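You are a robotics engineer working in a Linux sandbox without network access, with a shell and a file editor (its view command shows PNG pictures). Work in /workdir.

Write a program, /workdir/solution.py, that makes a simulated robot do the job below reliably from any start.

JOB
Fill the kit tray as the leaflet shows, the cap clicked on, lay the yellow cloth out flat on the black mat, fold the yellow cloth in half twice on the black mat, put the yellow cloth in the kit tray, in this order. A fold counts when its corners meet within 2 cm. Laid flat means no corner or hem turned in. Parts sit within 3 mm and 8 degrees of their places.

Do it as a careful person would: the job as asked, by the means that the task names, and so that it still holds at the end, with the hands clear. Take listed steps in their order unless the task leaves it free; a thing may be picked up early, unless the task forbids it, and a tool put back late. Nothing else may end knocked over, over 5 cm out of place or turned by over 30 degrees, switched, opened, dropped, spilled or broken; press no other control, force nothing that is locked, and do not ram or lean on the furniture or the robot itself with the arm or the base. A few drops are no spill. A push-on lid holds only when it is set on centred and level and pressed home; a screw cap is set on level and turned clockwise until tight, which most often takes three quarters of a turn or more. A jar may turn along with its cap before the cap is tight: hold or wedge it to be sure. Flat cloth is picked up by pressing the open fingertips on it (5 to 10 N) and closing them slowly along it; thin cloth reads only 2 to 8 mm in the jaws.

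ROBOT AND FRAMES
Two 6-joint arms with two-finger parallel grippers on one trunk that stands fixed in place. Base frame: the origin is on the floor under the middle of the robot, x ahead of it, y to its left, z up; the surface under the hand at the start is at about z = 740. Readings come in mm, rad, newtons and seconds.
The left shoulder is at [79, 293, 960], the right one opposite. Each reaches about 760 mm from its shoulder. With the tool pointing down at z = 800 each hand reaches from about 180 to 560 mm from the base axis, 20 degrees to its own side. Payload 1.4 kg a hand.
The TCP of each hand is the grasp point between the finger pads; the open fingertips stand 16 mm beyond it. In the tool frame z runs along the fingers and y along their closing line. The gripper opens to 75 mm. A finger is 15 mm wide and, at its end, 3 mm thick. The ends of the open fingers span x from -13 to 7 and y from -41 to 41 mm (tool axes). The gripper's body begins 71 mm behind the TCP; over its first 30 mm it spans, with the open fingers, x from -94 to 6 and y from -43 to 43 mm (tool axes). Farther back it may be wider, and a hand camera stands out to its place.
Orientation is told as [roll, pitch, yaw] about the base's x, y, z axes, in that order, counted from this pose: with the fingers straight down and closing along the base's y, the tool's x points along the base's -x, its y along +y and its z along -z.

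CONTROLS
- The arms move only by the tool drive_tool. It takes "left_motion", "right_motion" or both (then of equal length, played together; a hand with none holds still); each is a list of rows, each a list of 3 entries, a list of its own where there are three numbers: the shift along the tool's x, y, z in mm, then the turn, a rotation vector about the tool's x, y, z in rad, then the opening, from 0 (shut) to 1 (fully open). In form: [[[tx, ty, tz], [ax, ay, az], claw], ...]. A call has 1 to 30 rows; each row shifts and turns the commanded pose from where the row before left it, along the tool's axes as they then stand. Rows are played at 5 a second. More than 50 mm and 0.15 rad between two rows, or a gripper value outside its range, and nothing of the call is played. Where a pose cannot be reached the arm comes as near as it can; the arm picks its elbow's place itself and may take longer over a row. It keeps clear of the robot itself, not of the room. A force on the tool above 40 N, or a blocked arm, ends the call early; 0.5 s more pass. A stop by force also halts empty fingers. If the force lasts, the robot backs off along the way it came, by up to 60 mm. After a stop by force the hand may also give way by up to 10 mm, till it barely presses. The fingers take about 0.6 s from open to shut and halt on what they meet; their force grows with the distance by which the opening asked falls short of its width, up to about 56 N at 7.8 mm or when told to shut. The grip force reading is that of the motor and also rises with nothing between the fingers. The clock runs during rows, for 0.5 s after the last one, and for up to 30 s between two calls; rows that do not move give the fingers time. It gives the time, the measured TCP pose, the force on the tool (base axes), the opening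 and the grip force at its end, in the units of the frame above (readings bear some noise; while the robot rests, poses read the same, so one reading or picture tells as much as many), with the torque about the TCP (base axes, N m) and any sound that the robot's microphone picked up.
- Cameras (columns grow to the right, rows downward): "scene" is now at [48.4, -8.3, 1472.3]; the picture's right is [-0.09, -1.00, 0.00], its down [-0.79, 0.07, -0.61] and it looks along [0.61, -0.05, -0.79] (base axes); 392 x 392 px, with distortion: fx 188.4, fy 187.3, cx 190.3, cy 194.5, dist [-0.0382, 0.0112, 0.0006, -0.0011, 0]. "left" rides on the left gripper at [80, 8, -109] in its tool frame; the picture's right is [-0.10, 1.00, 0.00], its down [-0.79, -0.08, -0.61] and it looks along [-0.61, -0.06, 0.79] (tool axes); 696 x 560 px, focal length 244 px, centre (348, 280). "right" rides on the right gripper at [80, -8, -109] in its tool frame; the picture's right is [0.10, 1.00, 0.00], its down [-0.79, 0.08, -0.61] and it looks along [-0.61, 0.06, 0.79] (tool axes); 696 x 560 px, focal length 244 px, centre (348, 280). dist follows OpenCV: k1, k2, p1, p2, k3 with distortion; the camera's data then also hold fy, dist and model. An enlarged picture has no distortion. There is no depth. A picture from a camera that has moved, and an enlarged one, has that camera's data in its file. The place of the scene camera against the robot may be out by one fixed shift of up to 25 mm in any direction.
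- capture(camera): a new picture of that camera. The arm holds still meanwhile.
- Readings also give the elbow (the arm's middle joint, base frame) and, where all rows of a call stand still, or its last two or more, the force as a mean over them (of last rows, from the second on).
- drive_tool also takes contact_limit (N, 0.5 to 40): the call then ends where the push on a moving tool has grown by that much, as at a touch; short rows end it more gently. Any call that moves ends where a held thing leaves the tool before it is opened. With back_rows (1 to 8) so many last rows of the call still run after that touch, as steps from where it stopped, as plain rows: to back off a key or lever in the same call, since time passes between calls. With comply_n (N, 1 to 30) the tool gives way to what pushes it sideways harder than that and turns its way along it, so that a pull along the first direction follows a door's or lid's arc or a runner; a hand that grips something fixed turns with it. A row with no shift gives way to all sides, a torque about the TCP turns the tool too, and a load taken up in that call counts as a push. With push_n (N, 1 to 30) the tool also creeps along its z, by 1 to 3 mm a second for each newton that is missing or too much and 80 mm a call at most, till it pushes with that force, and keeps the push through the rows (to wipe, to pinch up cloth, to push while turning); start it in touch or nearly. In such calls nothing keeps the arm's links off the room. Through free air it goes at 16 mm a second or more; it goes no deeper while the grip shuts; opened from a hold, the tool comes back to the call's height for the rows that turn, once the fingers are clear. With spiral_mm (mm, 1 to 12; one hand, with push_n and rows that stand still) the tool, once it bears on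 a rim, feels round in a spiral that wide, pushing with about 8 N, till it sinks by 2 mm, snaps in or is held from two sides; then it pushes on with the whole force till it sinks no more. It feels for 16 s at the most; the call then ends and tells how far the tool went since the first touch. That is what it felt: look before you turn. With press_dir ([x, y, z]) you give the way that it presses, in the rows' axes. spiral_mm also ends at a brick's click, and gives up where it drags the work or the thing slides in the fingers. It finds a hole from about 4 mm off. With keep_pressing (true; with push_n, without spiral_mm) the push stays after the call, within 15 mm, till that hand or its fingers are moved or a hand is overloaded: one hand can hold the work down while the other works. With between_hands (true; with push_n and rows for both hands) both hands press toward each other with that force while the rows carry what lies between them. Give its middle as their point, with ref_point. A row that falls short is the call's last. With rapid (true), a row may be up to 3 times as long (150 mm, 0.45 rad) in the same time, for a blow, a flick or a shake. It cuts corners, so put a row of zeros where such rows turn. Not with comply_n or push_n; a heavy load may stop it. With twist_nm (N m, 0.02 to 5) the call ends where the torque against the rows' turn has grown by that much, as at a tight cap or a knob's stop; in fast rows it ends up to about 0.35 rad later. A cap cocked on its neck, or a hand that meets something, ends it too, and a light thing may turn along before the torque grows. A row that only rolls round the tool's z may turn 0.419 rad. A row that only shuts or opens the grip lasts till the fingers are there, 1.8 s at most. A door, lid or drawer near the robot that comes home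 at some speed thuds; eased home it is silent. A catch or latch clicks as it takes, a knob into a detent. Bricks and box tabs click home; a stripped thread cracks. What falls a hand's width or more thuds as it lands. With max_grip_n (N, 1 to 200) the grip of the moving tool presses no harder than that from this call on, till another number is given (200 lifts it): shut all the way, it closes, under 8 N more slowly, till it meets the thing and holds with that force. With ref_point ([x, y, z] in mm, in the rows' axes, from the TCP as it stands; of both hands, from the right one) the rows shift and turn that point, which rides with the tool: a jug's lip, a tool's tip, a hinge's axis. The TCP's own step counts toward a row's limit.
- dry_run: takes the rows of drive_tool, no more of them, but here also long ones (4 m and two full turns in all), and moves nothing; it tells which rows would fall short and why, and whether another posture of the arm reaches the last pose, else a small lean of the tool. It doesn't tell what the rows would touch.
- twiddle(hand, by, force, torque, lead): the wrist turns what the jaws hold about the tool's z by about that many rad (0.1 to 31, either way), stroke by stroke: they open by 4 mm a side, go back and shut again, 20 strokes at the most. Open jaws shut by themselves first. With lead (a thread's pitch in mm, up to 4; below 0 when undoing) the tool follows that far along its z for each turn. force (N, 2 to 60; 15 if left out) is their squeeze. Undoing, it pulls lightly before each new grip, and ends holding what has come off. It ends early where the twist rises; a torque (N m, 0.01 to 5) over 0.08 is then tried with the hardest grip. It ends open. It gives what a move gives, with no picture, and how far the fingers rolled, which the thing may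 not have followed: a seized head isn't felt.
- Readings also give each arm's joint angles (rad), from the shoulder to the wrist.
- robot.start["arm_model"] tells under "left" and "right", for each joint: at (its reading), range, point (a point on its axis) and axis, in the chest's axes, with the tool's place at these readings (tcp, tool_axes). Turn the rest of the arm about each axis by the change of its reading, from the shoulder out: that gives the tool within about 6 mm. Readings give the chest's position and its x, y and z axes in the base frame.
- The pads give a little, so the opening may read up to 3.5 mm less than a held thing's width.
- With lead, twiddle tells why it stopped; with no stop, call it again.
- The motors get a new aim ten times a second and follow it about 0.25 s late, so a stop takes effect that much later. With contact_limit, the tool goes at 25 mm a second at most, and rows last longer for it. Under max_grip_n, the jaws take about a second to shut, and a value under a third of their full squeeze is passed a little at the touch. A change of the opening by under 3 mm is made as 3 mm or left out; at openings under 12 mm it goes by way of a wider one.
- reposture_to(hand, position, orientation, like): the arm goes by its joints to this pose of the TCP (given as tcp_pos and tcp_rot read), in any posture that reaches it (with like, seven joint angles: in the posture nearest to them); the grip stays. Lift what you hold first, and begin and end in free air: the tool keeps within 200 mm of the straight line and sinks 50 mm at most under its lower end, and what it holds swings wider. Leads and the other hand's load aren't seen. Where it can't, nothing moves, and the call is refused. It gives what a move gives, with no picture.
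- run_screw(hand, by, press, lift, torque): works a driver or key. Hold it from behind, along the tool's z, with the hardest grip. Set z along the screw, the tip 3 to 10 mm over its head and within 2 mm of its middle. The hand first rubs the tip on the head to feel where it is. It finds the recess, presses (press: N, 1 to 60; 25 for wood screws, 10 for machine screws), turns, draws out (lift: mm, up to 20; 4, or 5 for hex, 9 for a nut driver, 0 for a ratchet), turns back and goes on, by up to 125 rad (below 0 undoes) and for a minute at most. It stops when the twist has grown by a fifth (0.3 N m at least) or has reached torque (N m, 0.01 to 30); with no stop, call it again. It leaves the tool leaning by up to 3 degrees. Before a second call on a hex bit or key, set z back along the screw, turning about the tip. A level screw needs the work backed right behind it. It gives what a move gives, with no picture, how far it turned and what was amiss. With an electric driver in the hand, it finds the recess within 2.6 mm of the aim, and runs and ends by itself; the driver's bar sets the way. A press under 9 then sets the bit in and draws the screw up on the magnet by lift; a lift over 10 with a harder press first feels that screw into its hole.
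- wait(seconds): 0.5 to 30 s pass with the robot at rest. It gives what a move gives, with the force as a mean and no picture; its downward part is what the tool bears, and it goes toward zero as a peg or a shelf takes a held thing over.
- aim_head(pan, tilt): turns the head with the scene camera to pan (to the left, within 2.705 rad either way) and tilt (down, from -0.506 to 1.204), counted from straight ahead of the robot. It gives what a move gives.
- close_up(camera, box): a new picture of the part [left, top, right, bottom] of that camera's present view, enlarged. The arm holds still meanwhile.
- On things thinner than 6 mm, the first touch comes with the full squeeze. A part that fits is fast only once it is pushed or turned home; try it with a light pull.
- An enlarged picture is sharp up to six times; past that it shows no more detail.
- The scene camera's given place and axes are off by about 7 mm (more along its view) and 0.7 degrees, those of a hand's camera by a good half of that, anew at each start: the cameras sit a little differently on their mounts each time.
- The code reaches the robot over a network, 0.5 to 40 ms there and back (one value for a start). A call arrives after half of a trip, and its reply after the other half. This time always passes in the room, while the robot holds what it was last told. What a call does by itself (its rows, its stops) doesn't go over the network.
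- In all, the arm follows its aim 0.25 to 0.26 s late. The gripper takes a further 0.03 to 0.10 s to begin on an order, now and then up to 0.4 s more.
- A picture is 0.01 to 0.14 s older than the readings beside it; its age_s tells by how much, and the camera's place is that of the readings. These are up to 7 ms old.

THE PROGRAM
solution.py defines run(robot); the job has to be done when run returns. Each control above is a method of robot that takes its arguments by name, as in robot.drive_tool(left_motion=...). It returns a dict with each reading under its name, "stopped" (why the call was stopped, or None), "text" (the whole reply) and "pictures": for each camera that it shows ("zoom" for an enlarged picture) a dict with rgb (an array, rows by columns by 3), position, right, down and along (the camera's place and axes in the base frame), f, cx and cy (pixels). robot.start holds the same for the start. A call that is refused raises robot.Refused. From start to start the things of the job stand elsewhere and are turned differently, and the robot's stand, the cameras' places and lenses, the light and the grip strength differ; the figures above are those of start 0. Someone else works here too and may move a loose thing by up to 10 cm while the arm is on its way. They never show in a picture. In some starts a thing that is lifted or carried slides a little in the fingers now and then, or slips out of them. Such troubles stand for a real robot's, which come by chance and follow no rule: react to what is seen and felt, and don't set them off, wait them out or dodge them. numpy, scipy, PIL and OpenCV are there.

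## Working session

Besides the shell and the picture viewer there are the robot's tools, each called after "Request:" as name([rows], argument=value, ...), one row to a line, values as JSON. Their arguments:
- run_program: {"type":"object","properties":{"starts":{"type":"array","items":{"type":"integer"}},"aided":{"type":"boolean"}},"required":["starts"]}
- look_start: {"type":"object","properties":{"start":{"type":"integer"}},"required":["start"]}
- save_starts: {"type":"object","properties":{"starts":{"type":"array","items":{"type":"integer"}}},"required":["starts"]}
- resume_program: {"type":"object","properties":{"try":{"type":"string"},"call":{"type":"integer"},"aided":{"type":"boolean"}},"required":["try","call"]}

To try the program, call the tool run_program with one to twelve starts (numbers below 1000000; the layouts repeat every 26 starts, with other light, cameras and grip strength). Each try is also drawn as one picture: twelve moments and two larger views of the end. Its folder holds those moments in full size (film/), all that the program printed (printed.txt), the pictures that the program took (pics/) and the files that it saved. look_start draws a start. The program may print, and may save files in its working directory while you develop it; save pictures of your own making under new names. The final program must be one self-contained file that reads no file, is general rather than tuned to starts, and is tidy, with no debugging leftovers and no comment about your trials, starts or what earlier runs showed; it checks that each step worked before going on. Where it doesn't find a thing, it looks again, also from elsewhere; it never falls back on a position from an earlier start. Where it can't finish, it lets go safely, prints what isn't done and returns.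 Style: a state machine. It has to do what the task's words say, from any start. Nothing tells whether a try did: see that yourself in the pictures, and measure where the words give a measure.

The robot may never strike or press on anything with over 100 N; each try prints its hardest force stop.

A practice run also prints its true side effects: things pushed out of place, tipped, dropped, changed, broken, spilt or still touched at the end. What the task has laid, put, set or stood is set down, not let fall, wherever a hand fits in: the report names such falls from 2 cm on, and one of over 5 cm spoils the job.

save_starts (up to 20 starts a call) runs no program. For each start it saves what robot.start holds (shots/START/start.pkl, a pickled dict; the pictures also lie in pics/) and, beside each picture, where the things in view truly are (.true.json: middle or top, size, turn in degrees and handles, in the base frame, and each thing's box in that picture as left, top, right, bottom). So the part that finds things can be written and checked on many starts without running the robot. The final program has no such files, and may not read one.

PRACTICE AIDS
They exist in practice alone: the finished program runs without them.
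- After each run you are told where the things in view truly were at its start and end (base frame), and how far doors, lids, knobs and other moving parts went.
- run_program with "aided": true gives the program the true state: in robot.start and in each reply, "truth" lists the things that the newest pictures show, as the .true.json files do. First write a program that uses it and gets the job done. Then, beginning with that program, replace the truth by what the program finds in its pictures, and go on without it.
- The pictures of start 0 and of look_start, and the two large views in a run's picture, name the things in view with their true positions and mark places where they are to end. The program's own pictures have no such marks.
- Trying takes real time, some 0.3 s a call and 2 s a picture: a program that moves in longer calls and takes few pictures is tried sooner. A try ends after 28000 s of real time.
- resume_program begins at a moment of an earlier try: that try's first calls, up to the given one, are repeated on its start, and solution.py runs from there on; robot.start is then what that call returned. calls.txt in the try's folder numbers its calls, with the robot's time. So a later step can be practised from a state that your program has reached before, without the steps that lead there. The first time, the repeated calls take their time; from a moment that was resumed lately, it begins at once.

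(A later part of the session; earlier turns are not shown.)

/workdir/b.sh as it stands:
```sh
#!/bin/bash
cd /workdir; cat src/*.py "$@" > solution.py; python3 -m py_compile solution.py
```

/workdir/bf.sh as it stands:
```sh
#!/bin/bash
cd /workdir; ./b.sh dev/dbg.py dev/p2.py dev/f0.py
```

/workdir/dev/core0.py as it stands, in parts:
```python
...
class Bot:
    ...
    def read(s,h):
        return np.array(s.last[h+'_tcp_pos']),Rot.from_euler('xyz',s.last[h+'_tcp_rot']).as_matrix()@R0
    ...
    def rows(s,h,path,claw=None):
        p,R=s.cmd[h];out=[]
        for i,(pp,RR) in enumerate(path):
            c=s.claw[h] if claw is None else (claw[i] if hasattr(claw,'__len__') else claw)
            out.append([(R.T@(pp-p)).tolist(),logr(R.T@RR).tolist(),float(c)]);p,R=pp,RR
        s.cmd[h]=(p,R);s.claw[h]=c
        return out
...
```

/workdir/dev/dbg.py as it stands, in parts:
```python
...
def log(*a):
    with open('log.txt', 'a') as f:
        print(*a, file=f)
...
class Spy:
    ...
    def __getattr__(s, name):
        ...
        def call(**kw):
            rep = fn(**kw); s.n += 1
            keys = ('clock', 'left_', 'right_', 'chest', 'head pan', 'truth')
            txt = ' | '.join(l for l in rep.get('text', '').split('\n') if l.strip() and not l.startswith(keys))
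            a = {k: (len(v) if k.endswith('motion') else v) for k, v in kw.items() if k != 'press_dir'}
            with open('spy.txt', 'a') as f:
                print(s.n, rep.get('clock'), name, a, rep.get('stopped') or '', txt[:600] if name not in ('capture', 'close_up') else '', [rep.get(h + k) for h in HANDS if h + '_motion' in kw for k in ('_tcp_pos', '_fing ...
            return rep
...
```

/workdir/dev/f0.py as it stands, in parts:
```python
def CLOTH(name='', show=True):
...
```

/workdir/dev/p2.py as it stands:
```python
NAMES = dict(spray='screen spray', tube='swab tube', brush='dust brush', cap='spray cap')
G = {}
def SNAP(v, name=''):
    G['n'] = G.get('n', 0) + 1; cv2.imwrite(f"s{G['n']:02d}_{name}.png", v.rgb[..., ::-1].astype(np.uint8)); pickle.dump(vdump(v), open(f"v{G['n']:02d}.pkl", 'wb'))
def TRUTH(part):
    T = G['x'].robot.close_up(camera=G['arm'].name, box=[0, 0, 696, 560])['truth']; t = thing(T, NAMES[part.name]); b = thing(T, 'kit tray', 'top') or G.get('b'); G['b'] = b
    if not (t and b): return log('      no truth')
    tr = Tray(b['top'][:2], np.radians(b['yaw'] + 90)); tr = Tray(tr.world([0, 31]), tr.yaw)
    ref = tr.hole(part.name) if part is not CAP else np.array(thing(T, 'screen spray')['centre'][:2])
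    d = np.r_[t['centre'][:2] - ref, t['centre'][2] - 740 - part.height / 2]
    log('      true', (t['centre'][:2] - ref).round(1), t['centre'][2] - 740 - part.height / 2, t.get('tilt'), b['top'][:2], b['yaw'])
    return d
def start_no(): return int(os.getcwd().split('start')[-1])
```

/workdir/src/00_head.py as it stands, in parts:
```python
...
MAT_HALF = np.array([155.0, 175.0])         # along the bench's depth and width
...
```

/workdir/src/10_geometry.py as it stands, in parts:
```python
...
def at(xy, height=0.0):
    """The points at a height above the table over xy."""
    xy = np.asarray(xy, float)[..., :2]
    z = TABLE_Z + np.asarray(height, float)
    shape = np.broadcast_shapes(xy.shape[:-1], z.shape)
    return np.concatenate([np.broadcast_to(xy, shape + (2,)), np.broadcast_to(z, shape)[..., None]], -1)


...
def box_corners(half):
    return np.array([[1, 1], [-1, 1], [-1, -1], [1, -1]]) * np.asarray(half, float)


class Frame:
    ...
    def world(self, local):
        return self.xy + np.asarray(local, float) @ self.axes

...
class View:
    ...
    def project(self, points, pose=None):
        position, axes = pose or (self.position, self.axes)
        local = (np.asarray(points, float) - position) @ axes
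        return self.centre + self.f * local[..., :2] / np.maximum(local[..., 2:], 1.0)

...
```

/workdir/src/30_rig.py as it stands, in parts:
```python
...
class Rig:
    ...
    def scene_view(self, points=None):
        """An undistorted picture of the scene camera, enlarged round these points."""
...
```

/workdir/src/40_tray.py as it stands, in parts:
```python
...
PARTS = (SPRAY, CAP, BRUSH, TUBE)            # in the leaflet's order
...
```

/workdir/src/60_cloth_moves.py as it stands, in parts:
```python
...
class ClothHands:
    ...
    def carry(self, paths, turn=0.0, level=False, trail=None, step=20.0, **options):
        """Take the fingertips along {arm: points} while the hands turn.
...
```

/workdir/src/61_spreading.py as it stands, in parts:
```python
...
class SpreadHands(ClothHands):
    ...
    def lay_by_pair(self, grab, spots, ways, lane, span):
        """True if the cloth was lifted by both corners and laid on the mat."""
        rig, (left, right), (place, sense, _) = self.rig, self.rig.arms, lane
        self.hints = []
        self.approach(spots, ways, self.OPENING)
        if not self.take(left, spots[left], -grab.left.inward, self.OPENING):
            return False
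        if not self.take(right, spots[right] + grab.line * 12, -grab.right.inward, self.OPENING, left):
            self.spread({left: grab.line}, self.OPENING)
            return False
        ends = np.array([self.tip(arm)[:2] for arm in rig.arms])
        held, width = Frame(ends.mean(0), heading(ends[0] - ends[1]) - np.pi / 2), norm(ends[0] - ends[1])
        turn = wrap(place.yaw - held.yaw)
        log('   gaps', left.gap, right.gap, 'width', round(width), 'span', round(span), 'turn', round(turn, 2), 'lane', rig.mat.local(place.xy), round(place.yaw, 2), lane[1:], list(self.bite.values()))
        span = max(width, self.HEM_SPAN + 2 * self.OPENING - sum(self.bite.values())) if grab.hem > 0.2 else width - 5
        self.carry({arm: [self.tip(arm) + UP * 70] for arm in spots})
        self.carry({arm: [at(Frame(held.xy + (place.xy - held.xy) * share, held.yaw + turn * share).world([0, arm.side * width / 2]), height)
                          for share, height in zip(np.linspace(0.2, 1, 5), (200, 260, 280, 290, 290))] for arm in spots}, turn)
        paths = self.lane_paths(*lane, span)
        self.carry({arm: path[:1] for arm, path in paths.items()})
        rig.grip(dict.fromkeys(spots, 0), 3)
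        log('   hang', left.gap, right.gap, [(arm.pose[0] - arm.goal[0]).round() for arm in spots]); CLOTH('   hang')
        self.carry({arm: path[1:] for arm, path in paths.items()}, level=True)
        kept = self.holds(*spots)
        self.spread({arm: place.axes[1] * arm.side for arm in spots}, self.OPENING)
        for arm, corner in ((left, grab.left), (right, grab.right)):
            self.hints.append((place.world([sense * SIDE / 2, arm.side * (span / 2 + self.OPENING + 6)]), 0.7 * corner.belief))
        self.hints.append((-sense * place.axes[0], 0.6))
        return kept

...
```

```bash
cd /workdir; cat > cl.sh <<'E'
#!/bin/bash
# cloth logs and pictures of the last N runs
cd /workdir; ds=$(ls -d runs/* | tail -$1); for d in $ds; do echo "== $d"; grep -E "^TROUBLE" $d/log.txt | sort | uniq -c; (grep -q "PARTS DONE" $d/log.txt && sed -n '/PARTS DONE/,$p' $d/log.txt || cat $d/log.txt) | grep -E "${2:-.}" | sed 's/np.float64//g; s/array//g; s/, /,/g; s/\. */ /g' | cut -c1-${5:-200}; done
python3 - $ds <<P
import sys, glob, cv2, numpy as np
h, cols = ${4:-190}, ${3:-8}; rows = []
for d in sys.argv[1:]:
    ims = []
    for f in sorted(glob.glob(d + '/s[0-9]*.png')):
        im = cv2.imread(f); im = cv2.resize(im, (h, h), interpolation=cv2.INTER_AREA); cv2.putText(im, d.split('start')[-1] + ' ' + f.split('/s')[-1][:-4], (2, 12), 0, .42, (0, 0, 255), 1, cv2.LINE_AA); ims.append(im)
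    for i in range(0, len(ims), cols): r = ims[i:i + cols]; rows.append(np.hstack(r + [np.zeros((h, h, 3), np.uint8)] * (cols - len(r))))
cv2.imwrite('view/a.png', np.vstack(rows) if rows else np.zeros((9, 9, 3), np.uint8))
P
E
sed -i 's/; s\/\\. \*\/ \/g//' cl.sh; chmod +x cl.sh; ./cl.sh 4 "gap|^#|CRASH|Error|PARTS|TROUBLE"
```

```text
== runs/133_start43
      1 TROUBLE the cloth is not in view
      1 TROUBLE the right hand cannot reach [357. 137. 807.]
     13 TROUBLE the tray or the cloth is not in view
PARTS DONE at call 217
#1 call 221 area 17616 sides [268. 114.  13. 305.] diag [295. 112.] nicks [56.6  2.9  6.9 17. ] bulge 174.1
   gap 2.2 left turn -1.36 [[  20.  160.]
#2 call 242 area 32320 sides [429. 178. 179. 314.] diag [370. 119.] nicks [ 94.7 107.8  61.4   7.1] bulge 274.0 worth 0.07 hem 0.46 chord 243
   gaps 2.4 2.4 width 188 span 154 turn -0.27 lane [  0. -20.] 0.0 (-1,330) [42.0,42.0]
#3 call 276 area 28137 sides [ 44. 333. 219. 187.] diag [318. 226.] nicks [ 5.3 11.2 29.8  4.2] bulge 27.7 worth 0.29 hem 0.44 chord 247
TROUBLE the right hand cannot reach [357. 137. 807.]
#4 call 298 area 8108 sides [105. 128.   7. 210.] diag [208. 133.] nicks [1.7 1.2 2.  0.4] bulge 25.9
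TROUBLE the cloth is not in view
TROUBLE the tray or the cloth is not in view
TROUBLE the tray or the cloth is not in view
TROUBLE the tray or the cloth is not in view
TROUBLE the tray or the cloth is not in view
TROUBLE the tray or the cloth is not in view
TROUBLE the tray or the cloth is not in view
TROUBLE the tray or the cloth is not in view
TROUBLE the tray or the cloth is not in view
TROUBLE the tray or the cloth is not in view
TROUBLE the tray or the cloth is not in view
TROUBLE the tray or the cloth is not in view
TROUBLE the tray or the cloth is not in view
TROUBLE the tray or the cloth is not in view
== runs/133_start52
      2 TROUBLE the right hand cannot reach [ 547. -114.  816.]
      1 TROUBLE the right hand cannot reach [557. -86. 806.]
     12 TROUBLE the tray or the cloth is not in view
PARTS DONE at call 291
#1 call 295 area 20219 sides [202. 164.  12. 234.] diag [242. 166.] nicks [11.8  8.5 14.6  6. ] bulge 52.3 worth 0.02 hem 0.38 chord 196
   gap 2.1 right turn -1.32 [[ -27. -190.]
#2 call 320 area 56611 sides [203. 255. 263. 245.] diag [380. 296.] nicks [12.9  4.6 31.6  4.4] bulge 22.1 worth 0.2 hem 0.73 chord 253
TROUBLE the right hand cannot reach [ 547. -114.  816.]
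#3 call 329 area 56629 sides [205. 254. 262. 246.] diag [379. 298.] nicks [12.9  5.5 31.1  4.4] bulge 21.7 worth 0.19 hem 0.69 chord 254
TROUBLE the right hand cannot reach [ 547. -114.  816.]
#4 call 338 area 56622 sides [205. 254. 262. 246.] diag [379. 298.] nicks [12.8  5.1 30.5  4.9] bulge 21.5 worth 0.2 hem 0.79 chord 252
TROUBLE the right hand cannot reach [557. -86. 806.]
TROUBLE the tray or the cloth is not in view
TROUBLE the tray or the cloth is not in view
TROUBLE the tray or the cloth is not in view
TROUBLE the tray or the cloth is not in view
TROUBLE the tray or the cloth is not in view
TROUBLE the tray or the cloth is not in view
TROUBLE the tray or the cloth is not in view
TROUBLE the tray or the cloth is not in view
TROUBLE the tray or the cloth is not in view
TROUBLE the tray or the cloth is not in view
TROUBLE the tray or the cloth is not in view
TROUBLE the tray or the cloth is not in view
== runs/133_start53
      1 TROUBLE the cap did not get to its place
      1 TROUBLE the cap was not picked up
      1 TROUBLE the cloth is not in view
      1 TROUBLE the right hand cannot reach [463.  -2. 806.]
     11 TROUBLE the tray or the cloth is not in view
PARTS DONE at call 292
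#1 call 296 area 20152 sides [236. 214. 142.  36.] diag [154. 258.] nicks [ 1.2 23.   8.6 15.2] bulge 42.3 worth 0.06 hem 0.36 chord 184
   gaps 2.3 2.0 width 90 span 154 turn -0.96 lane [0. 0.] 0.0 (-1,330) [42.0,52.0]
#2 call 342 area 41266 sides [251. 197. 228. 131.] diag [299. 277.] nicks [0.4 5.5 8.2 4.2] bulge 24.6 worth 0.46 hem 0.89 chord 242
   gaps 2.3 2.3 width 154 span 154 turn -1.18 lane [0. 0.] 0.0 (-1,330) [42.0,42.0]
#3 call 376 area 52351 sides [203. 257. 204. 251.] diag [327. 324.] nicks [ 0.6 22.3  0.4  0.9] bulge 17.4 worth 0.33 hem 0.93 chord 251
   gaps 2.2 2.2 width 158 span 154 turn -0.02 lane [0. 0.] 0.0 (-1,330) [42.0,42.0]
#4 call 409 area 53821 sides [210. 252. 204. 256.] diag [320. 335.] nicks [ 0.7  1.2 14.1  2.7] bulge 11.9 worth 0.32 hem 0.68 chord 257
   gaps 2.0 2.3 width 159 span 158 turn 0.06 lane [0. 0.] 0.0 (-1,330) [42.0,42.0]
#5 call 444 area 51947 sides [199. 257. 201. 249.] diag [327. 319.] nicks [ 0.1 11.9  2.8  1.5] bulge 10.2 worth 0.54 hem 0.94 chord 251
   gaps 2.3 2.3 width 156 span 154 turn 0.02 lane [0. 0.] 0.0 (-1,330) [42.0,42.0]
#6 call 481 area 52130 sides [200. 255. 202. 254.] diag [319. 329.] nicks [ 0.6  1.8 13.2  0.6] bulge 13.1 worth 0.49 hem 0.93 chord 251
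   gaps 2.9 2.1 width 158 span 154 turn -0.04 lane [0. 0.] 0.0 (-1,330) [42.0,42.0]
#7 call 513 area 52927 sides [203. 251. 208. 252.] diag [331. 319.] nicks [0.3 2.3 2.5 1.8] bulge 4.4 worth 0.6 hem 0.92 chord 250
TROUBLE the right hand cannot reach [463.  -2. 806.]
TROUBLE the tray or the cloth is not in view
TROUBLE the tray or the cloth is not in view
TROUBLE the tray or the cloth is not in view
TROUBLE the tray or the cloth is not in view
TROUBLE the cloth is not in view
TROUBLE the tray or the cloth is not in view
TROUBLE the tray or the cloth is not in view
TROUBLE the tray or the cloth is not in view
TROUBLE the tray or the cloth is not in view
TROUBLE the tray or the cloth is not in view
TROUBLE the tray or the cloth is not in view
TROUBLE the tray or the cloth is not in view
== runs/133_start55
      1 TROUBLE the left hand cannot reach [ 218. -216.  755.]
      1 TROUBLE the right hand cannot reach [ 532. -150.  806.]
PARTS DONE at call 342
#1 call 346 area 21046 sides [216. 151.  23. 243.] diag [258. 158.] nicks [17.  20.7 11.5  1.1] bulge 52.5 worth 0.1 hem 0.39 chord 209
   gaps 2.8 2.8 width 123 span 154 turn 1.63 lane [20. -0.] 0.8 (-1,280) [42.0,42.0]
#2 call 383 area 22996 sides [184. 180. 188.  97.] diag [268. 176.] nicks [ 1.1 12.  37.1 12.1] bulge 23.4 worth 0.11 hem 0.23 chord 255
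   gaps 2.4 3.4 width 169 span 154 turn -0.18 lane [20. -0.] 0.8 (-1,280) [42.0,42.0]
#3 call 422 area 27934 sides [189. 112. 184. 214.] diag [200. 275.] nicks [ 4.3  1.3  0.6 15.3] bulge 13.1 worth 0.04 hem 0.29 chord 196
   gaps 2.2 2.5 width 114 span 154 turn 1.01 lane [20. 38.] 0.8 (1,280) [42.0,42.0]
TROUBLE the right hand cannot reach [ 532. -150.  806.]
#4 call 459 area 51934 sides [235. 246. 183. 239.] diag [332. 305.] nicks [11.3  1.1  4.4  8.7] bulge 28.9 worth 0.39 hem 0.93 chord 245
   gaps 2.3 2.2 width 153 span 154 turn 1.51 lane [20. -0.] 0.8 (-1,280) [42.0,42.0]
TROUBLE the left hand cannot reach [ 218. -216.  755.]
CRASH ution.py",line 2523,in run
```

View /workdir/view/a.png

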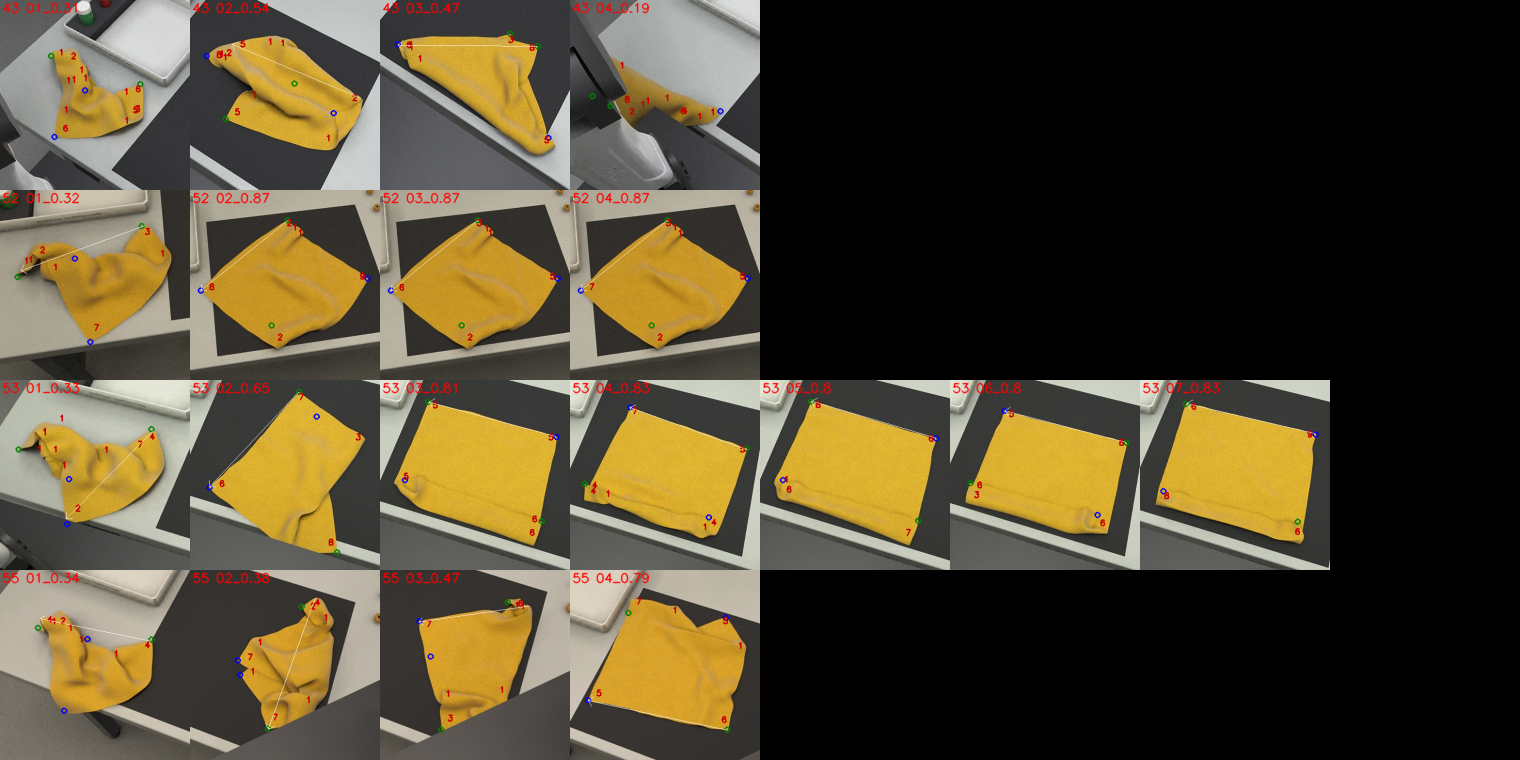

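```bash
cd /workdir; sed -n '/#3 call/,/#5 call/p' runs/133_start53/log.txt | sed 's/np.float64//g; s/array//g' | cut -c1-220; awk '$1>=376 && $1<=409' runs/133_start53/spy.txt | cut -c1-170 | grep -v "close_up" | head -36; ls runs/133_start53/pics | awk -F_ '$1>=376 && $1<=409' | grep png | tr '\n' ' '; tail -12 runs/133_start55/log.txt
```

```text
#3 call 376 area 52351 sides [203. 257. 204. 251.] diag [327. 324.] nicks [ 0.6 22.3  0.4  0.9] bulge 17.4 worth 0.33 hem 0.93 chord 251
   gaps 2.2 2.2 width 158 span 154 turn -0.02 lane [0. 0.] 0.0 (-1, 330) [42.0, 42.0]
   hang 2.2 2.2 [([ 2., -1.,  2.]), ([-2., -0.,  2.])]
   hang [[191, -135, 67], [229, -74, 290], [232, 80, 291], [181, 110, 68]] top 311.0 open 0.2
STATE flatten 495.7 22
  truth [[56, -150, 1], [-105, -106, 3], [-115, 132, 15], [79, 104, 5]] top 22.0 open 0.83
#4 call 409 area 53821 sides [210. 252. 204. 256.] diag [320. 335.] nicks [ 0.7  1.2 14.1  2.7] bulge 11.9 worth 0.32 hem 0.68 chord 257
   gaps 2.0 2.3 width 159 span 158 turn 0.06 lane [0. 0.] 0.0 (-1, 330) [42.0, 42.0]
   hang 2.0 2.3 [([1., 1., 3.]), ([ 0., -2.,  1.])]
   hang [[232, -80, 290], [174, -119, 75], [182, 127, 68], [231, 80, 289]] top 312.0 open 0.22
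STATE flatten 547.9 24
  truth [[-107, -111, 2], [55, -112, 5], [66, 141, 1], [-106, 134, 3]] top 20.0 open 0.8
#5 call 444 area 51947 sides [199. 257. 201. 249.] diag [327. 319.] nicks [ 0.1 11.9  2.8  1.5] bulge 10.2 worth 0.54 hem 0.94 chord 251
376 None capture {'camera': 'scene'}   []
377 454.0 drive_tool {'left_motion': 27, 'right_motion': 27}  left joints allow a turn about the tool's z of: [2.443, -1.745] | right joints allow a turn about the tool's
378 None capture {'camera': 'left'}   []
379 454.8 drive_tool {'left_motion': 1}  left joints allow a turn about the tool's z of: [2.443, -1.745] [[424.2, 184.7, 807.3], 42.2, [-3.4, 0.9, 0.8]]
380 455.7 drive_tool {'left_motion': 2}  left joints allow a turn about the tool's z of: [2.443, -1.745] [[421.9, 185.9, 771.7], 42.2, [-5.1, 0.3, 2.1]]
381 456.8 drive_tool {'left_motion': 3}  left joints allow a turn about the tool's z of: [2.443, -1.745] [[423.1, 185.7, 759.1], 42.2, [1.0, -0.8, 3.3]]
382 457.9 drive_tool {'left_motion': 3}  left joints allow a turn about the tool's z of: [2.443, -1.745] [[422.7, 186.2, 759.0], 42.2, [3.6, -1.5, 7.8]]
383 461.8 drive_tool {'left_motion': 8}  left joints allow a turn about the tool's z of: [2.443, -1.745] [[421.7, 186.7, 759.3], 2.2, [-1.5, -0.7, 7.8]]
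384 462.8 drive_tool {'left_motion': 2}  left joints allow a turn about the tool's z of: [2.443, -1.745] [[420.7, 187.2, 760.9], 2.2, [2.6, -1.2, -1.0]]
385 None capture {'camera': 'right'}   []
386 463.5 drive_tool {'right_motion': 1}  right joints allow a turn about the tool's z of: [1.396, -2.618] [[427.6, 0.4, 811.8], 41.5, [-4.3, -3.8, 0.0]]
387 464.4 drive_tool {'right_motion': 2}  right joints allow a turn about the tool's z of: [1.396, -2.618] [[431.2, 3.9, 776.3], 41.5, [5.7, 3.3, 0.4]]
388 465.2 drive_tool {'right_motion': 1}  right joints allow a turn about the tool's z of: [1.396, -2.618] [[425.8, 0.4, 770.5], 41.5, [4.7, 2.6, -0.9]]
389 465.9 drive_tool {'right_motion': 1}  right joints allow a turn about the tool's z of: [1.396, -2.618] [[427.8, 0.3, 770.4], 41.5, [3.9, 2.4, 0.1]]
390 466.6 drive_tool {'right_motion': 1}  right joints allow a turn about the tool's z of: [1.396, -2.618] [[426.8, -0.9, 773.0], 41.5, [-6.0, -3.2, -1.5]]
391 467.8 drive_tool {'right_motion': 3}  right joints allow a turn about the tool's z of: [1.396, -2.618] [[431.2, 2.1, 763.7], 41.5, [-1.7, -1.0, 0.8]]
392 468.9 drive_tool {'right_motion': 3}  right joints allow a turn about the tool's z of: [1.396, -2.618] [[430.3, 1.3, 760.0], 41.5, [-5.6, -3.6, 5.9]]
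393 471.8 drive_tool {'left_motion': 8, 'right_motion': 8}  left joints allow a turn about the tool's z of: [0.524, -1.745] | right joints allow a turn about the tool's z
394 472.7 drive_tool {'right_motion': 2}  right joints allow a turn about the tool's z of: [1.396, -1.222] [[427.3, 0.4, 761.9], 2.2, [5.4, 4.1, -1.3]]
395 474.1 drive_tool {'left_motion': 4, 'right_motion': 4}  left joints allow a turn about the tool's z of: [0.524, -1.745] | right joints allow a turn about the tool's z
396 478.1 drive_tool {'left_motion': 17, 'right_motion': 17}  left joints allow a turn about the tool's z of: [2.618, -1.571] | right joints allow a turn about the tool's
397 481.7 drive_tool {'left_motion': 15, 'right_motion': 15}  left joints allow a turn about the tool's z of: [2.269, -1.745] | right joints allow a turn about the tool's
398 482.9 drive_tool {'left_motion': 3, 'right_motion': 3}  left joints allow a turn about the tool's z of: [2.269, -1.745] | right joints allow a turn about the tool's z
399 None capture {'camera': 'scene'}   []
400 489.5 drive_tool {'left_motion': 29, 'right_motion': 29}  left joints allow a turn about the tool's z of: [0.175, -1.571] | right joints allow a turn about the tool's
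401 490.6 drive_tool {'left_motion': 3, 'right_motion': 3}  left joints allow a turn about the tool's z of: [0.175, -1.571] | right joints allow a turn about the tool's z
402 491.7 drive_tool {'left_motion': 3, 'right_motion': 3}  left joints allow a turn about the tool's z of: [0.349, -1.571] | right joints allow a turn about the tool's z
403 493.9 drive_tool {'left_motion': 8, 'right_motion': 8}  left joints allow a turn about the tool's z of: [2.443, -1.571] | right joints allow a turn about the tool's z
404 494.6 drive_tool {'left_motion': 1, 'right_motion': 1}  left joints allow a turn about the tool's z of: [2.618, -1.571] | right joints allow a turn about the tool's z
405 495.7 drive_tool {'left_motion': 3, 'right_motion': 3}  left joints allow a turn about the tool's z of: [2.618, -1.571] | right joints allow a turn about the tool's z
406 500.6 drive_tool {'left_motion': 21, 'right_motion': 21}  left joints allow a turn about the tool's z of: [2.094, -2.094] | right joints allow a turn about the tool's
409 None capture {'camera': 'scene'}   []
376_zoom.png 377_zoom.png 378_scene.png 381_left.png 389_right.png 403_scene.png     self.let_go()
    ~~~~~~~~~~~^^
  File "solution.py", line 2535, in let_go
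    rig.park(*rig.arms)
    ~~~~~~~~^^^^^^^^^^^
  File "solution.py", line 766, in park
    self.swing({arm: np.array([-1.15, -0.1, 1.8, 1.35, 1.57, 0.0]) for arm in arms})
    ~~~~~~~~~~^^^^^^^^^^^^^^^^^^^^^^^^^^^^^^^^^^^^^^^^^^^^^^^^^^^^^^^^^^^^^^^^^^^^^^
  File "solution.py", line 759, in swing
    raise Trouble("an arm was stopped on its way: " + str(self.reply["stopped"]))
<run_path>.Trouble: an arm was stopped on its way: stopped in row 8 (left hand): the force on the tool passed its limit at 40 N (the readings are from after the stop); the commanded pose is now the measured one
```

```bash
cd /workdir; awk '$1>=397 && $1<=405' runs/133_start53/spy.txt | sed -E 's/left joints.*\] \[\[/[[/' | cut -c1-230; sed -i "s/txt\[:600\] if/' | '.join(t for t in txt.split(' | ') if 'joints allow' not in t)[:600] if/" dev/dbg.py
cat >> dev/f0.py <<'E'
def FILM(name, pts=None):
    rig = G['job'].rig; v = rig.scene_view(np.vstack([at(rig.mat.world(box_corners(MAT_HALF + 10)), h) for h in (0, 120)]) if pts is None else pts); C = CLOTH(name); G['k'] = G.get('k', 0) + 1
    im = v.rgb[..., ::-1].astype(np.uint8).copy()
    for i, c in enumerate(() if C is None else C): cv2.circle(im, tuple(int(k) for k in v.project(c)), 5, (255, 0, 0) if i % 2 else (0, 130, 0), 2)
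    cv2.imwrite(f"s{G.get('n', 0):02d}z{G['k']:02d}_{name.strip()}.png", im)
E
python3 - <<'E'
s=open('/workdir/src/61_spreading.py').read()
s=s.replace('''        self.carry({arm: path[1:] for arm, path in paths.items()}, level=True)
''','''        if G.get('film'):
            FILM('hang')
            for k, (i, t) in enumerate(((1, 0), (1, .3), (1, .6), (2, 0), (2, 1))):
                self.carry({arm: [path[i] + (path[i + 1] - path[i]) * t] for arm, path in paths.items()}, level=k == 4); FILM('lay')
        else:
            self.carry({arm: path[1:] for arm, path in paths.items()}, level=True)
''')
open('/workdir/src/61_spreading.py','w').write(s)
E
echo "max=1, film=1" > dev/params.txt; ./bf.sh
```

```text
397 481.7 drive_tool {'left_motion': 15, 'right_motion': 15}  [[582.9, 146.5, 1032.2], 2.2, [-4.7, 0.7, -1.4], [578.5, -21.7, 1042.2], 2.2, [-9.5, -3.3, -3.7]]
398 482.9 drive_tool {'left_motion': 3, 'right_motion': 3}  [[582.9, 146.5, 1032.2], 2.2, [-4.2, 1.4, -1.1], [578.6, -21.8, 1042.4], 2.2, [-3.6, -2.0, -1.3]]
399 None capture {'camera': 'scene'}   []
400 489.5 drive_tool {'left_motion': 29, 'right_motion': 29}  [[256.8, 153.7, 772.7], 2.2, [-2.8, -0.1, 2.4], [260.9, -17.7, 777.1], 2.2, [0.7, -0.4, 1.4]]
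401 490.6 drive_tool {'left_motion': 3, 'right_motion': 3}  [[253.9, 152.9, 765.4], 2.2, [-0.2, 1.4, 6.2], [259.9, -13.8, 764.4], 2.2, [0.0, -0.9, 2.9]]
402 491.7 drive_tool {'left_motion': 3, 'right_motion': 3}  [[254.1, 154.1, 764.4], 2.2, [-0.4, -0.5, 7.2], [259.7, -14.9, 762.3], 2.2, [0.8, 0.7, 4.9]]
403 493.9 drive_tool {'left_motion': 8, 'right_motion': 8}  [[256.8, 166.4, 763.5], 49.7, [1.6, -4.9, 5.0], [260.3, -28.3, 763.2], 49.4, [3.1, 6.7, 3.3]]
404 494.6 drive_tool {'left_motion': 1, 'right_motion': 1}  [[256.9, 174.2, 764.0], 50.1, [-0.2, -0.1, -2.4], [253.8, -39.4, 764.2], 49.7, [2.7, 3.0, -1.5]]
405 495.7 drive_tool {'left_motion': 3, 'right_motion': 3}  [[258.0, 177.0, 807.6], 50.1, [-0.5, -0.8, -2.2], [251.2, -44.2, 805.1], 49.7, [-0.5, 0.7, -1.7]]
```

Request:
resume_program(try="133_start53", call=375, aided=true)

```text
start 53: the program ran to its end; ended at 512 s after 53 calls; force stops 0; side effects: none; picture: runs/134_start53/film.png
truly, at the start (base frame, mm): screen spray middle [452.0, 51.0, 784.0], turned -21.0 degrees; dust brush middle [631.0, -18.0, 776.0], turned -145.0 degrees; swab tube middle [613.0, 40.0, 773.0], turned 82.0 degrees; spray cap middle [372.0, 131.0, 753.0], turned -147.0 degrees; yellow cloth middle [282.0, 377.0, 756.0], its own corners [[271.0, 496.0, 742.0], [249.0, 396.0, 741.0], [366.0, 311.0, 741.0], [185.0, 366.0, 738.0]], 33% lying open; black mat top [372.0, 65.0, 740.0], turned -90.0 degrees; kit tray top [495.0, 354.0, 744.0], turned -90.0 degrees; kit tray middle [495.0, 385.0, 755.0], turned -90.0 degrees; thumb nut middle [505.0, -155.0, 745.0], turned -90.0 degrees; face plate middle [585.0, -270.0, 755.0], turned -90.0 degrees; panel rest middle [585.0, -270.0, 746.0], turned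 -90.0 degrees; terminal case middle [585.0, -445.0, 766.0], turned -90.0 degrees; thumb nut middle [557.0, -155.0, 745.0], turned -90.0 degrees; keyboard unit middle [522.0, -597.0, 745.0], turned -88.0 degrees; thumb nut middle [609.0, -155.0, 745.0], turned -90.0 degrees; display unit middle [612.0, -597.0, 744.0], turned -92.0 degrees
truly, at the end (base frame, mm): screen spray middle [544.0, 475.0, 787.0], turned 75.0 degrees; dust brush middle [485.0, 473.0, 780.0], turned -108.0 degrees; swab tube middle [430.0, 472.0, 777.0], turned 130.0 degrees; spray cap middle [544.0, 475.0, 823.0], turned -147.0 degrees; yellow cloth middle [306.0, 53.0, 743.0], its own corners [[427.0, -75.0, 741.0], [267.0, -60.0, 744.0], [253.0, 184.0, 741.0], [416.0, 180.0, 746.0]], 80% lying open; black mat top [372.0, 65.0, 740.0], turned -90.0 degrees; kit tray top [490.0, 351.0, 744.0], turned -89.0 degrees; kit tray middle [490.0, 382.0, 755.0], turned -89.0 degrees
```

```bash
cd /workdir; ./cl.sh 1 . 4 380
```

```text
== runs/134_start53
STATE flatten 447.8 1
  truth [[-109,-112,2],[54,-107,3],[57,147,2],[-108,132,3]] top 18.0 open 0.81
#1 call 6 area 52343 sides [202. 256. 205. 251.] diag [327. 323.] nicks [ 0.2 22.1  0.5  0.9] bulge 17.1 worth 0.33 hem 0.84 chord 253
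   gaps 2.2 2.3 width 158 span 155 turn -0.02 lane [0. 0.] 0.0 (-1,330) [42.0,42.0]
   hang 2.2 2.3 [([-0., 0., 1.]),([-1.,-2., 2.])]
   hang [[169,-135,71],[231,-79,291],[233,79,290],[162,109,72]] top 312.0 open 0.23
hang [[168,-135,71],[231,-79,291],[233,79,290],[161,110,73]] top 312.0 open 0.24
lay [[165,-135,34],[224,-78,251],[224,82,240],[152,105,31]] top 273.0 open 0.24
lay [[140,-147,1],[139,-77,163],[124,90,147],[127,103,1]] top 191.0 open 0.28
lay [[130,-143,1],[55,-78,100],[54,86,105],[132,109,1]] top 135.0 open 0.5
lay [[100,-135,1],[-54,-79,18],[-57,91,30],[91,121,6]] top 56.0 open 0.75
lay [[55,-135,1],[-103,-81,2],[-110,96,6],[48,121,6]] top 36.0 open 0.76
STATE flatten 506.6 5
  truth [[55,-140,1],[-105,-125,4],[-119,119,1],[44,115,6]] top 20.0 open 0.8
#2 call 53 area 50689 sides [183. 253. 207. 254.] diag [320. 319.] nicks [ 2.5  0.6 21.9  2. ] bulge 18.7 worth 0.34 hem 0.73 chord 255
```

View /workdir/view/a.png

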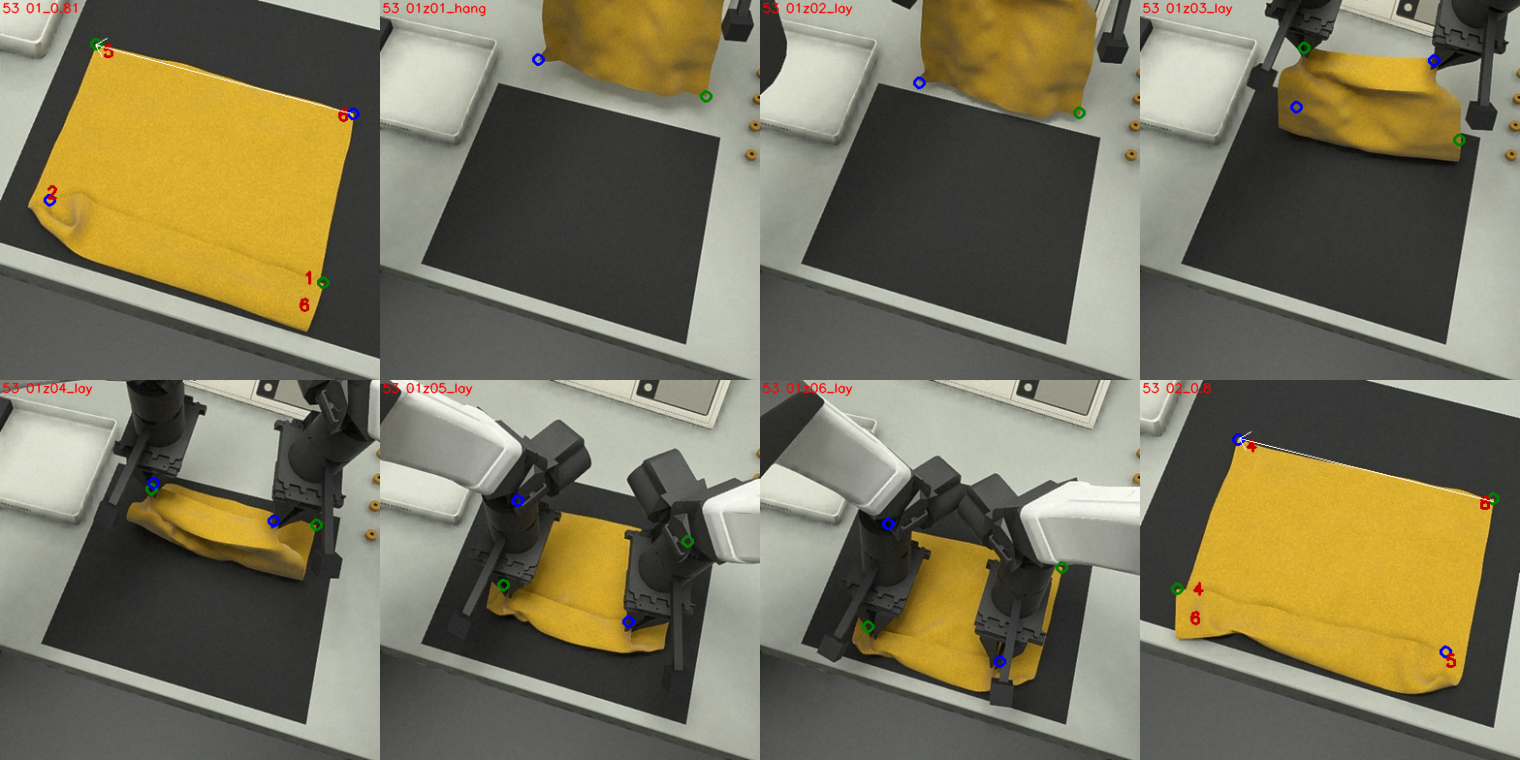

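```bash
cd /workdir; sed -n '/^class View/,/^def sample/p' src/10_geometry.py; sed -n '/^def sample/,/^def pixel_normals/p' src/10_geometry.py;  sed -n '/^def hand_axes/,/^def grid/p' src/10_geometry.py
```

```text
class View:
    """A picture with its camera's pose, and a mask of what the robot hides in it."""

    def __init__(self, picture):
        self.rgb = np.asarray(picture["rgb"], np.float32)
        self.gray = self.rgb.mean(2)
        self.f = float(picture["f"])
        self.centre = np.array([picture["cx"], picture["cy"]]) - 0.5
        self.position = np.array(picture["position"], float)
        axes = np.array([picture["right"], picture["down"], picture["along"]], float).T
        self.axes = Rotation.from_matrix(axes).as_matrix()
        self.hidden = np.zeros(self.gray.shape, np.uint8)

    def balanced(self):
        """The picture without its colour cast."""
        rgb = self.rgb[::4, ::4].reshape(-1, 3) + 1
        plain = rgb[np.ptp(rgb, axis=1) < 0.35 * rgb.max(1)]
        cast = np.median(plain / plain.mean(1, keepdims=True), 0) if len(plain) > len(rgb) / 5 else 1.0
        return (self.rgb / cast).astype(np.float32)

    def project(self, points, pose=None):
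        position, axes = pose or (self.position, self.axes)
        local = (np.asarray(points, float) - position) @ axes
        return self.centre + self.f * local[..., :2] / np.maximum(local[..., 2:], 1.0)

    def rays(self, pixels):
        flat = (np.asarray(pixels, float) - self.centre) / self.f
        return unit(np.concatenate([flat, np.ones_like(flat[..., :1])], -1) @ self.axes.T)

    def on_table(self, pixels, height=0.0):
        rays = self.rays(pixels)
        length = (TABLE_Z + height - self.position[2]) / np.minimum(rays[..., 2], -1e-3)
        return (self.position + rays * length[..., None])[..., :2]

    def sees(self, pixels, border=2):
        rows, columns = self.gray.shape
        u, v = np.rint(np.moveaxis(np.clip(pixels, -9, 9999), -1, 0)).astype(int)
        inside = (u >= border) & (v >= border) & (u < columns - border) & (v < rows - border)
        return inside & (self.hidden[np.clip(v, 0, rows - 1), np.clip(u, 0, columns - 1)] == 0)

    def hide(self, points, margin=0):
        """Mask the convex hull of these points."""
        pixels = np.clip(self.project(points), -4000, 4000)
        hull = cv2.convexHull(np.rint(pixels).astype(np.int32))
        cv2.fillConvexPoly(self.hidden, hull, 1)
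        if margin >= 1:
            cv2.polylines(self.hidden, [hull], True, 1, int(2 * margin))


def sample(image, pixels):
def sample(image, pixels):
    """Bilinear values of an image at pixels of any shape."""
    pixels = np.asarray(pixels, np.float32)
    flat = pixels.reshape(-1, 2)
    padded = np.zeros((-(-max(len(flat), 1) // 512) * 512, 2), np.float32)
    padded[:len(flat)] = np.clip(flat, -9, 9999)
    values = cv2.remap(image, padded.reshape(-1, 512, 2), None, cv2.INTER_LINEAR,
                       borderMode=cv2.BORDER_REPLICATE)
    return values.reshape((-1,) + image.shape[2:])[:len(flat)].reshape(pixels.shape[:-1] + image.shape[2:])


def pixel_normals(view, points, tangents, outward, pose=None):
def hand_axes(yaw, tilt=0.0, lean=None):
    """Tool axes for a hand that faces the heading yaw and tilts its fingers from straight down towards lean."""
    yaw, tilt, lean = np.broadcast_arrays(yaw, tilt, yaw if lean is None else lean)
    angles = np.stack([lean, -tilt, yaw - lean], -1).reshape(-1, 3)
    return Rotation.from_euler("ZYZ", angles).as_matrix().reshape(yaw.shape + (3, 3)) @ TOOL_DOWN


def grid(*ranges):
```

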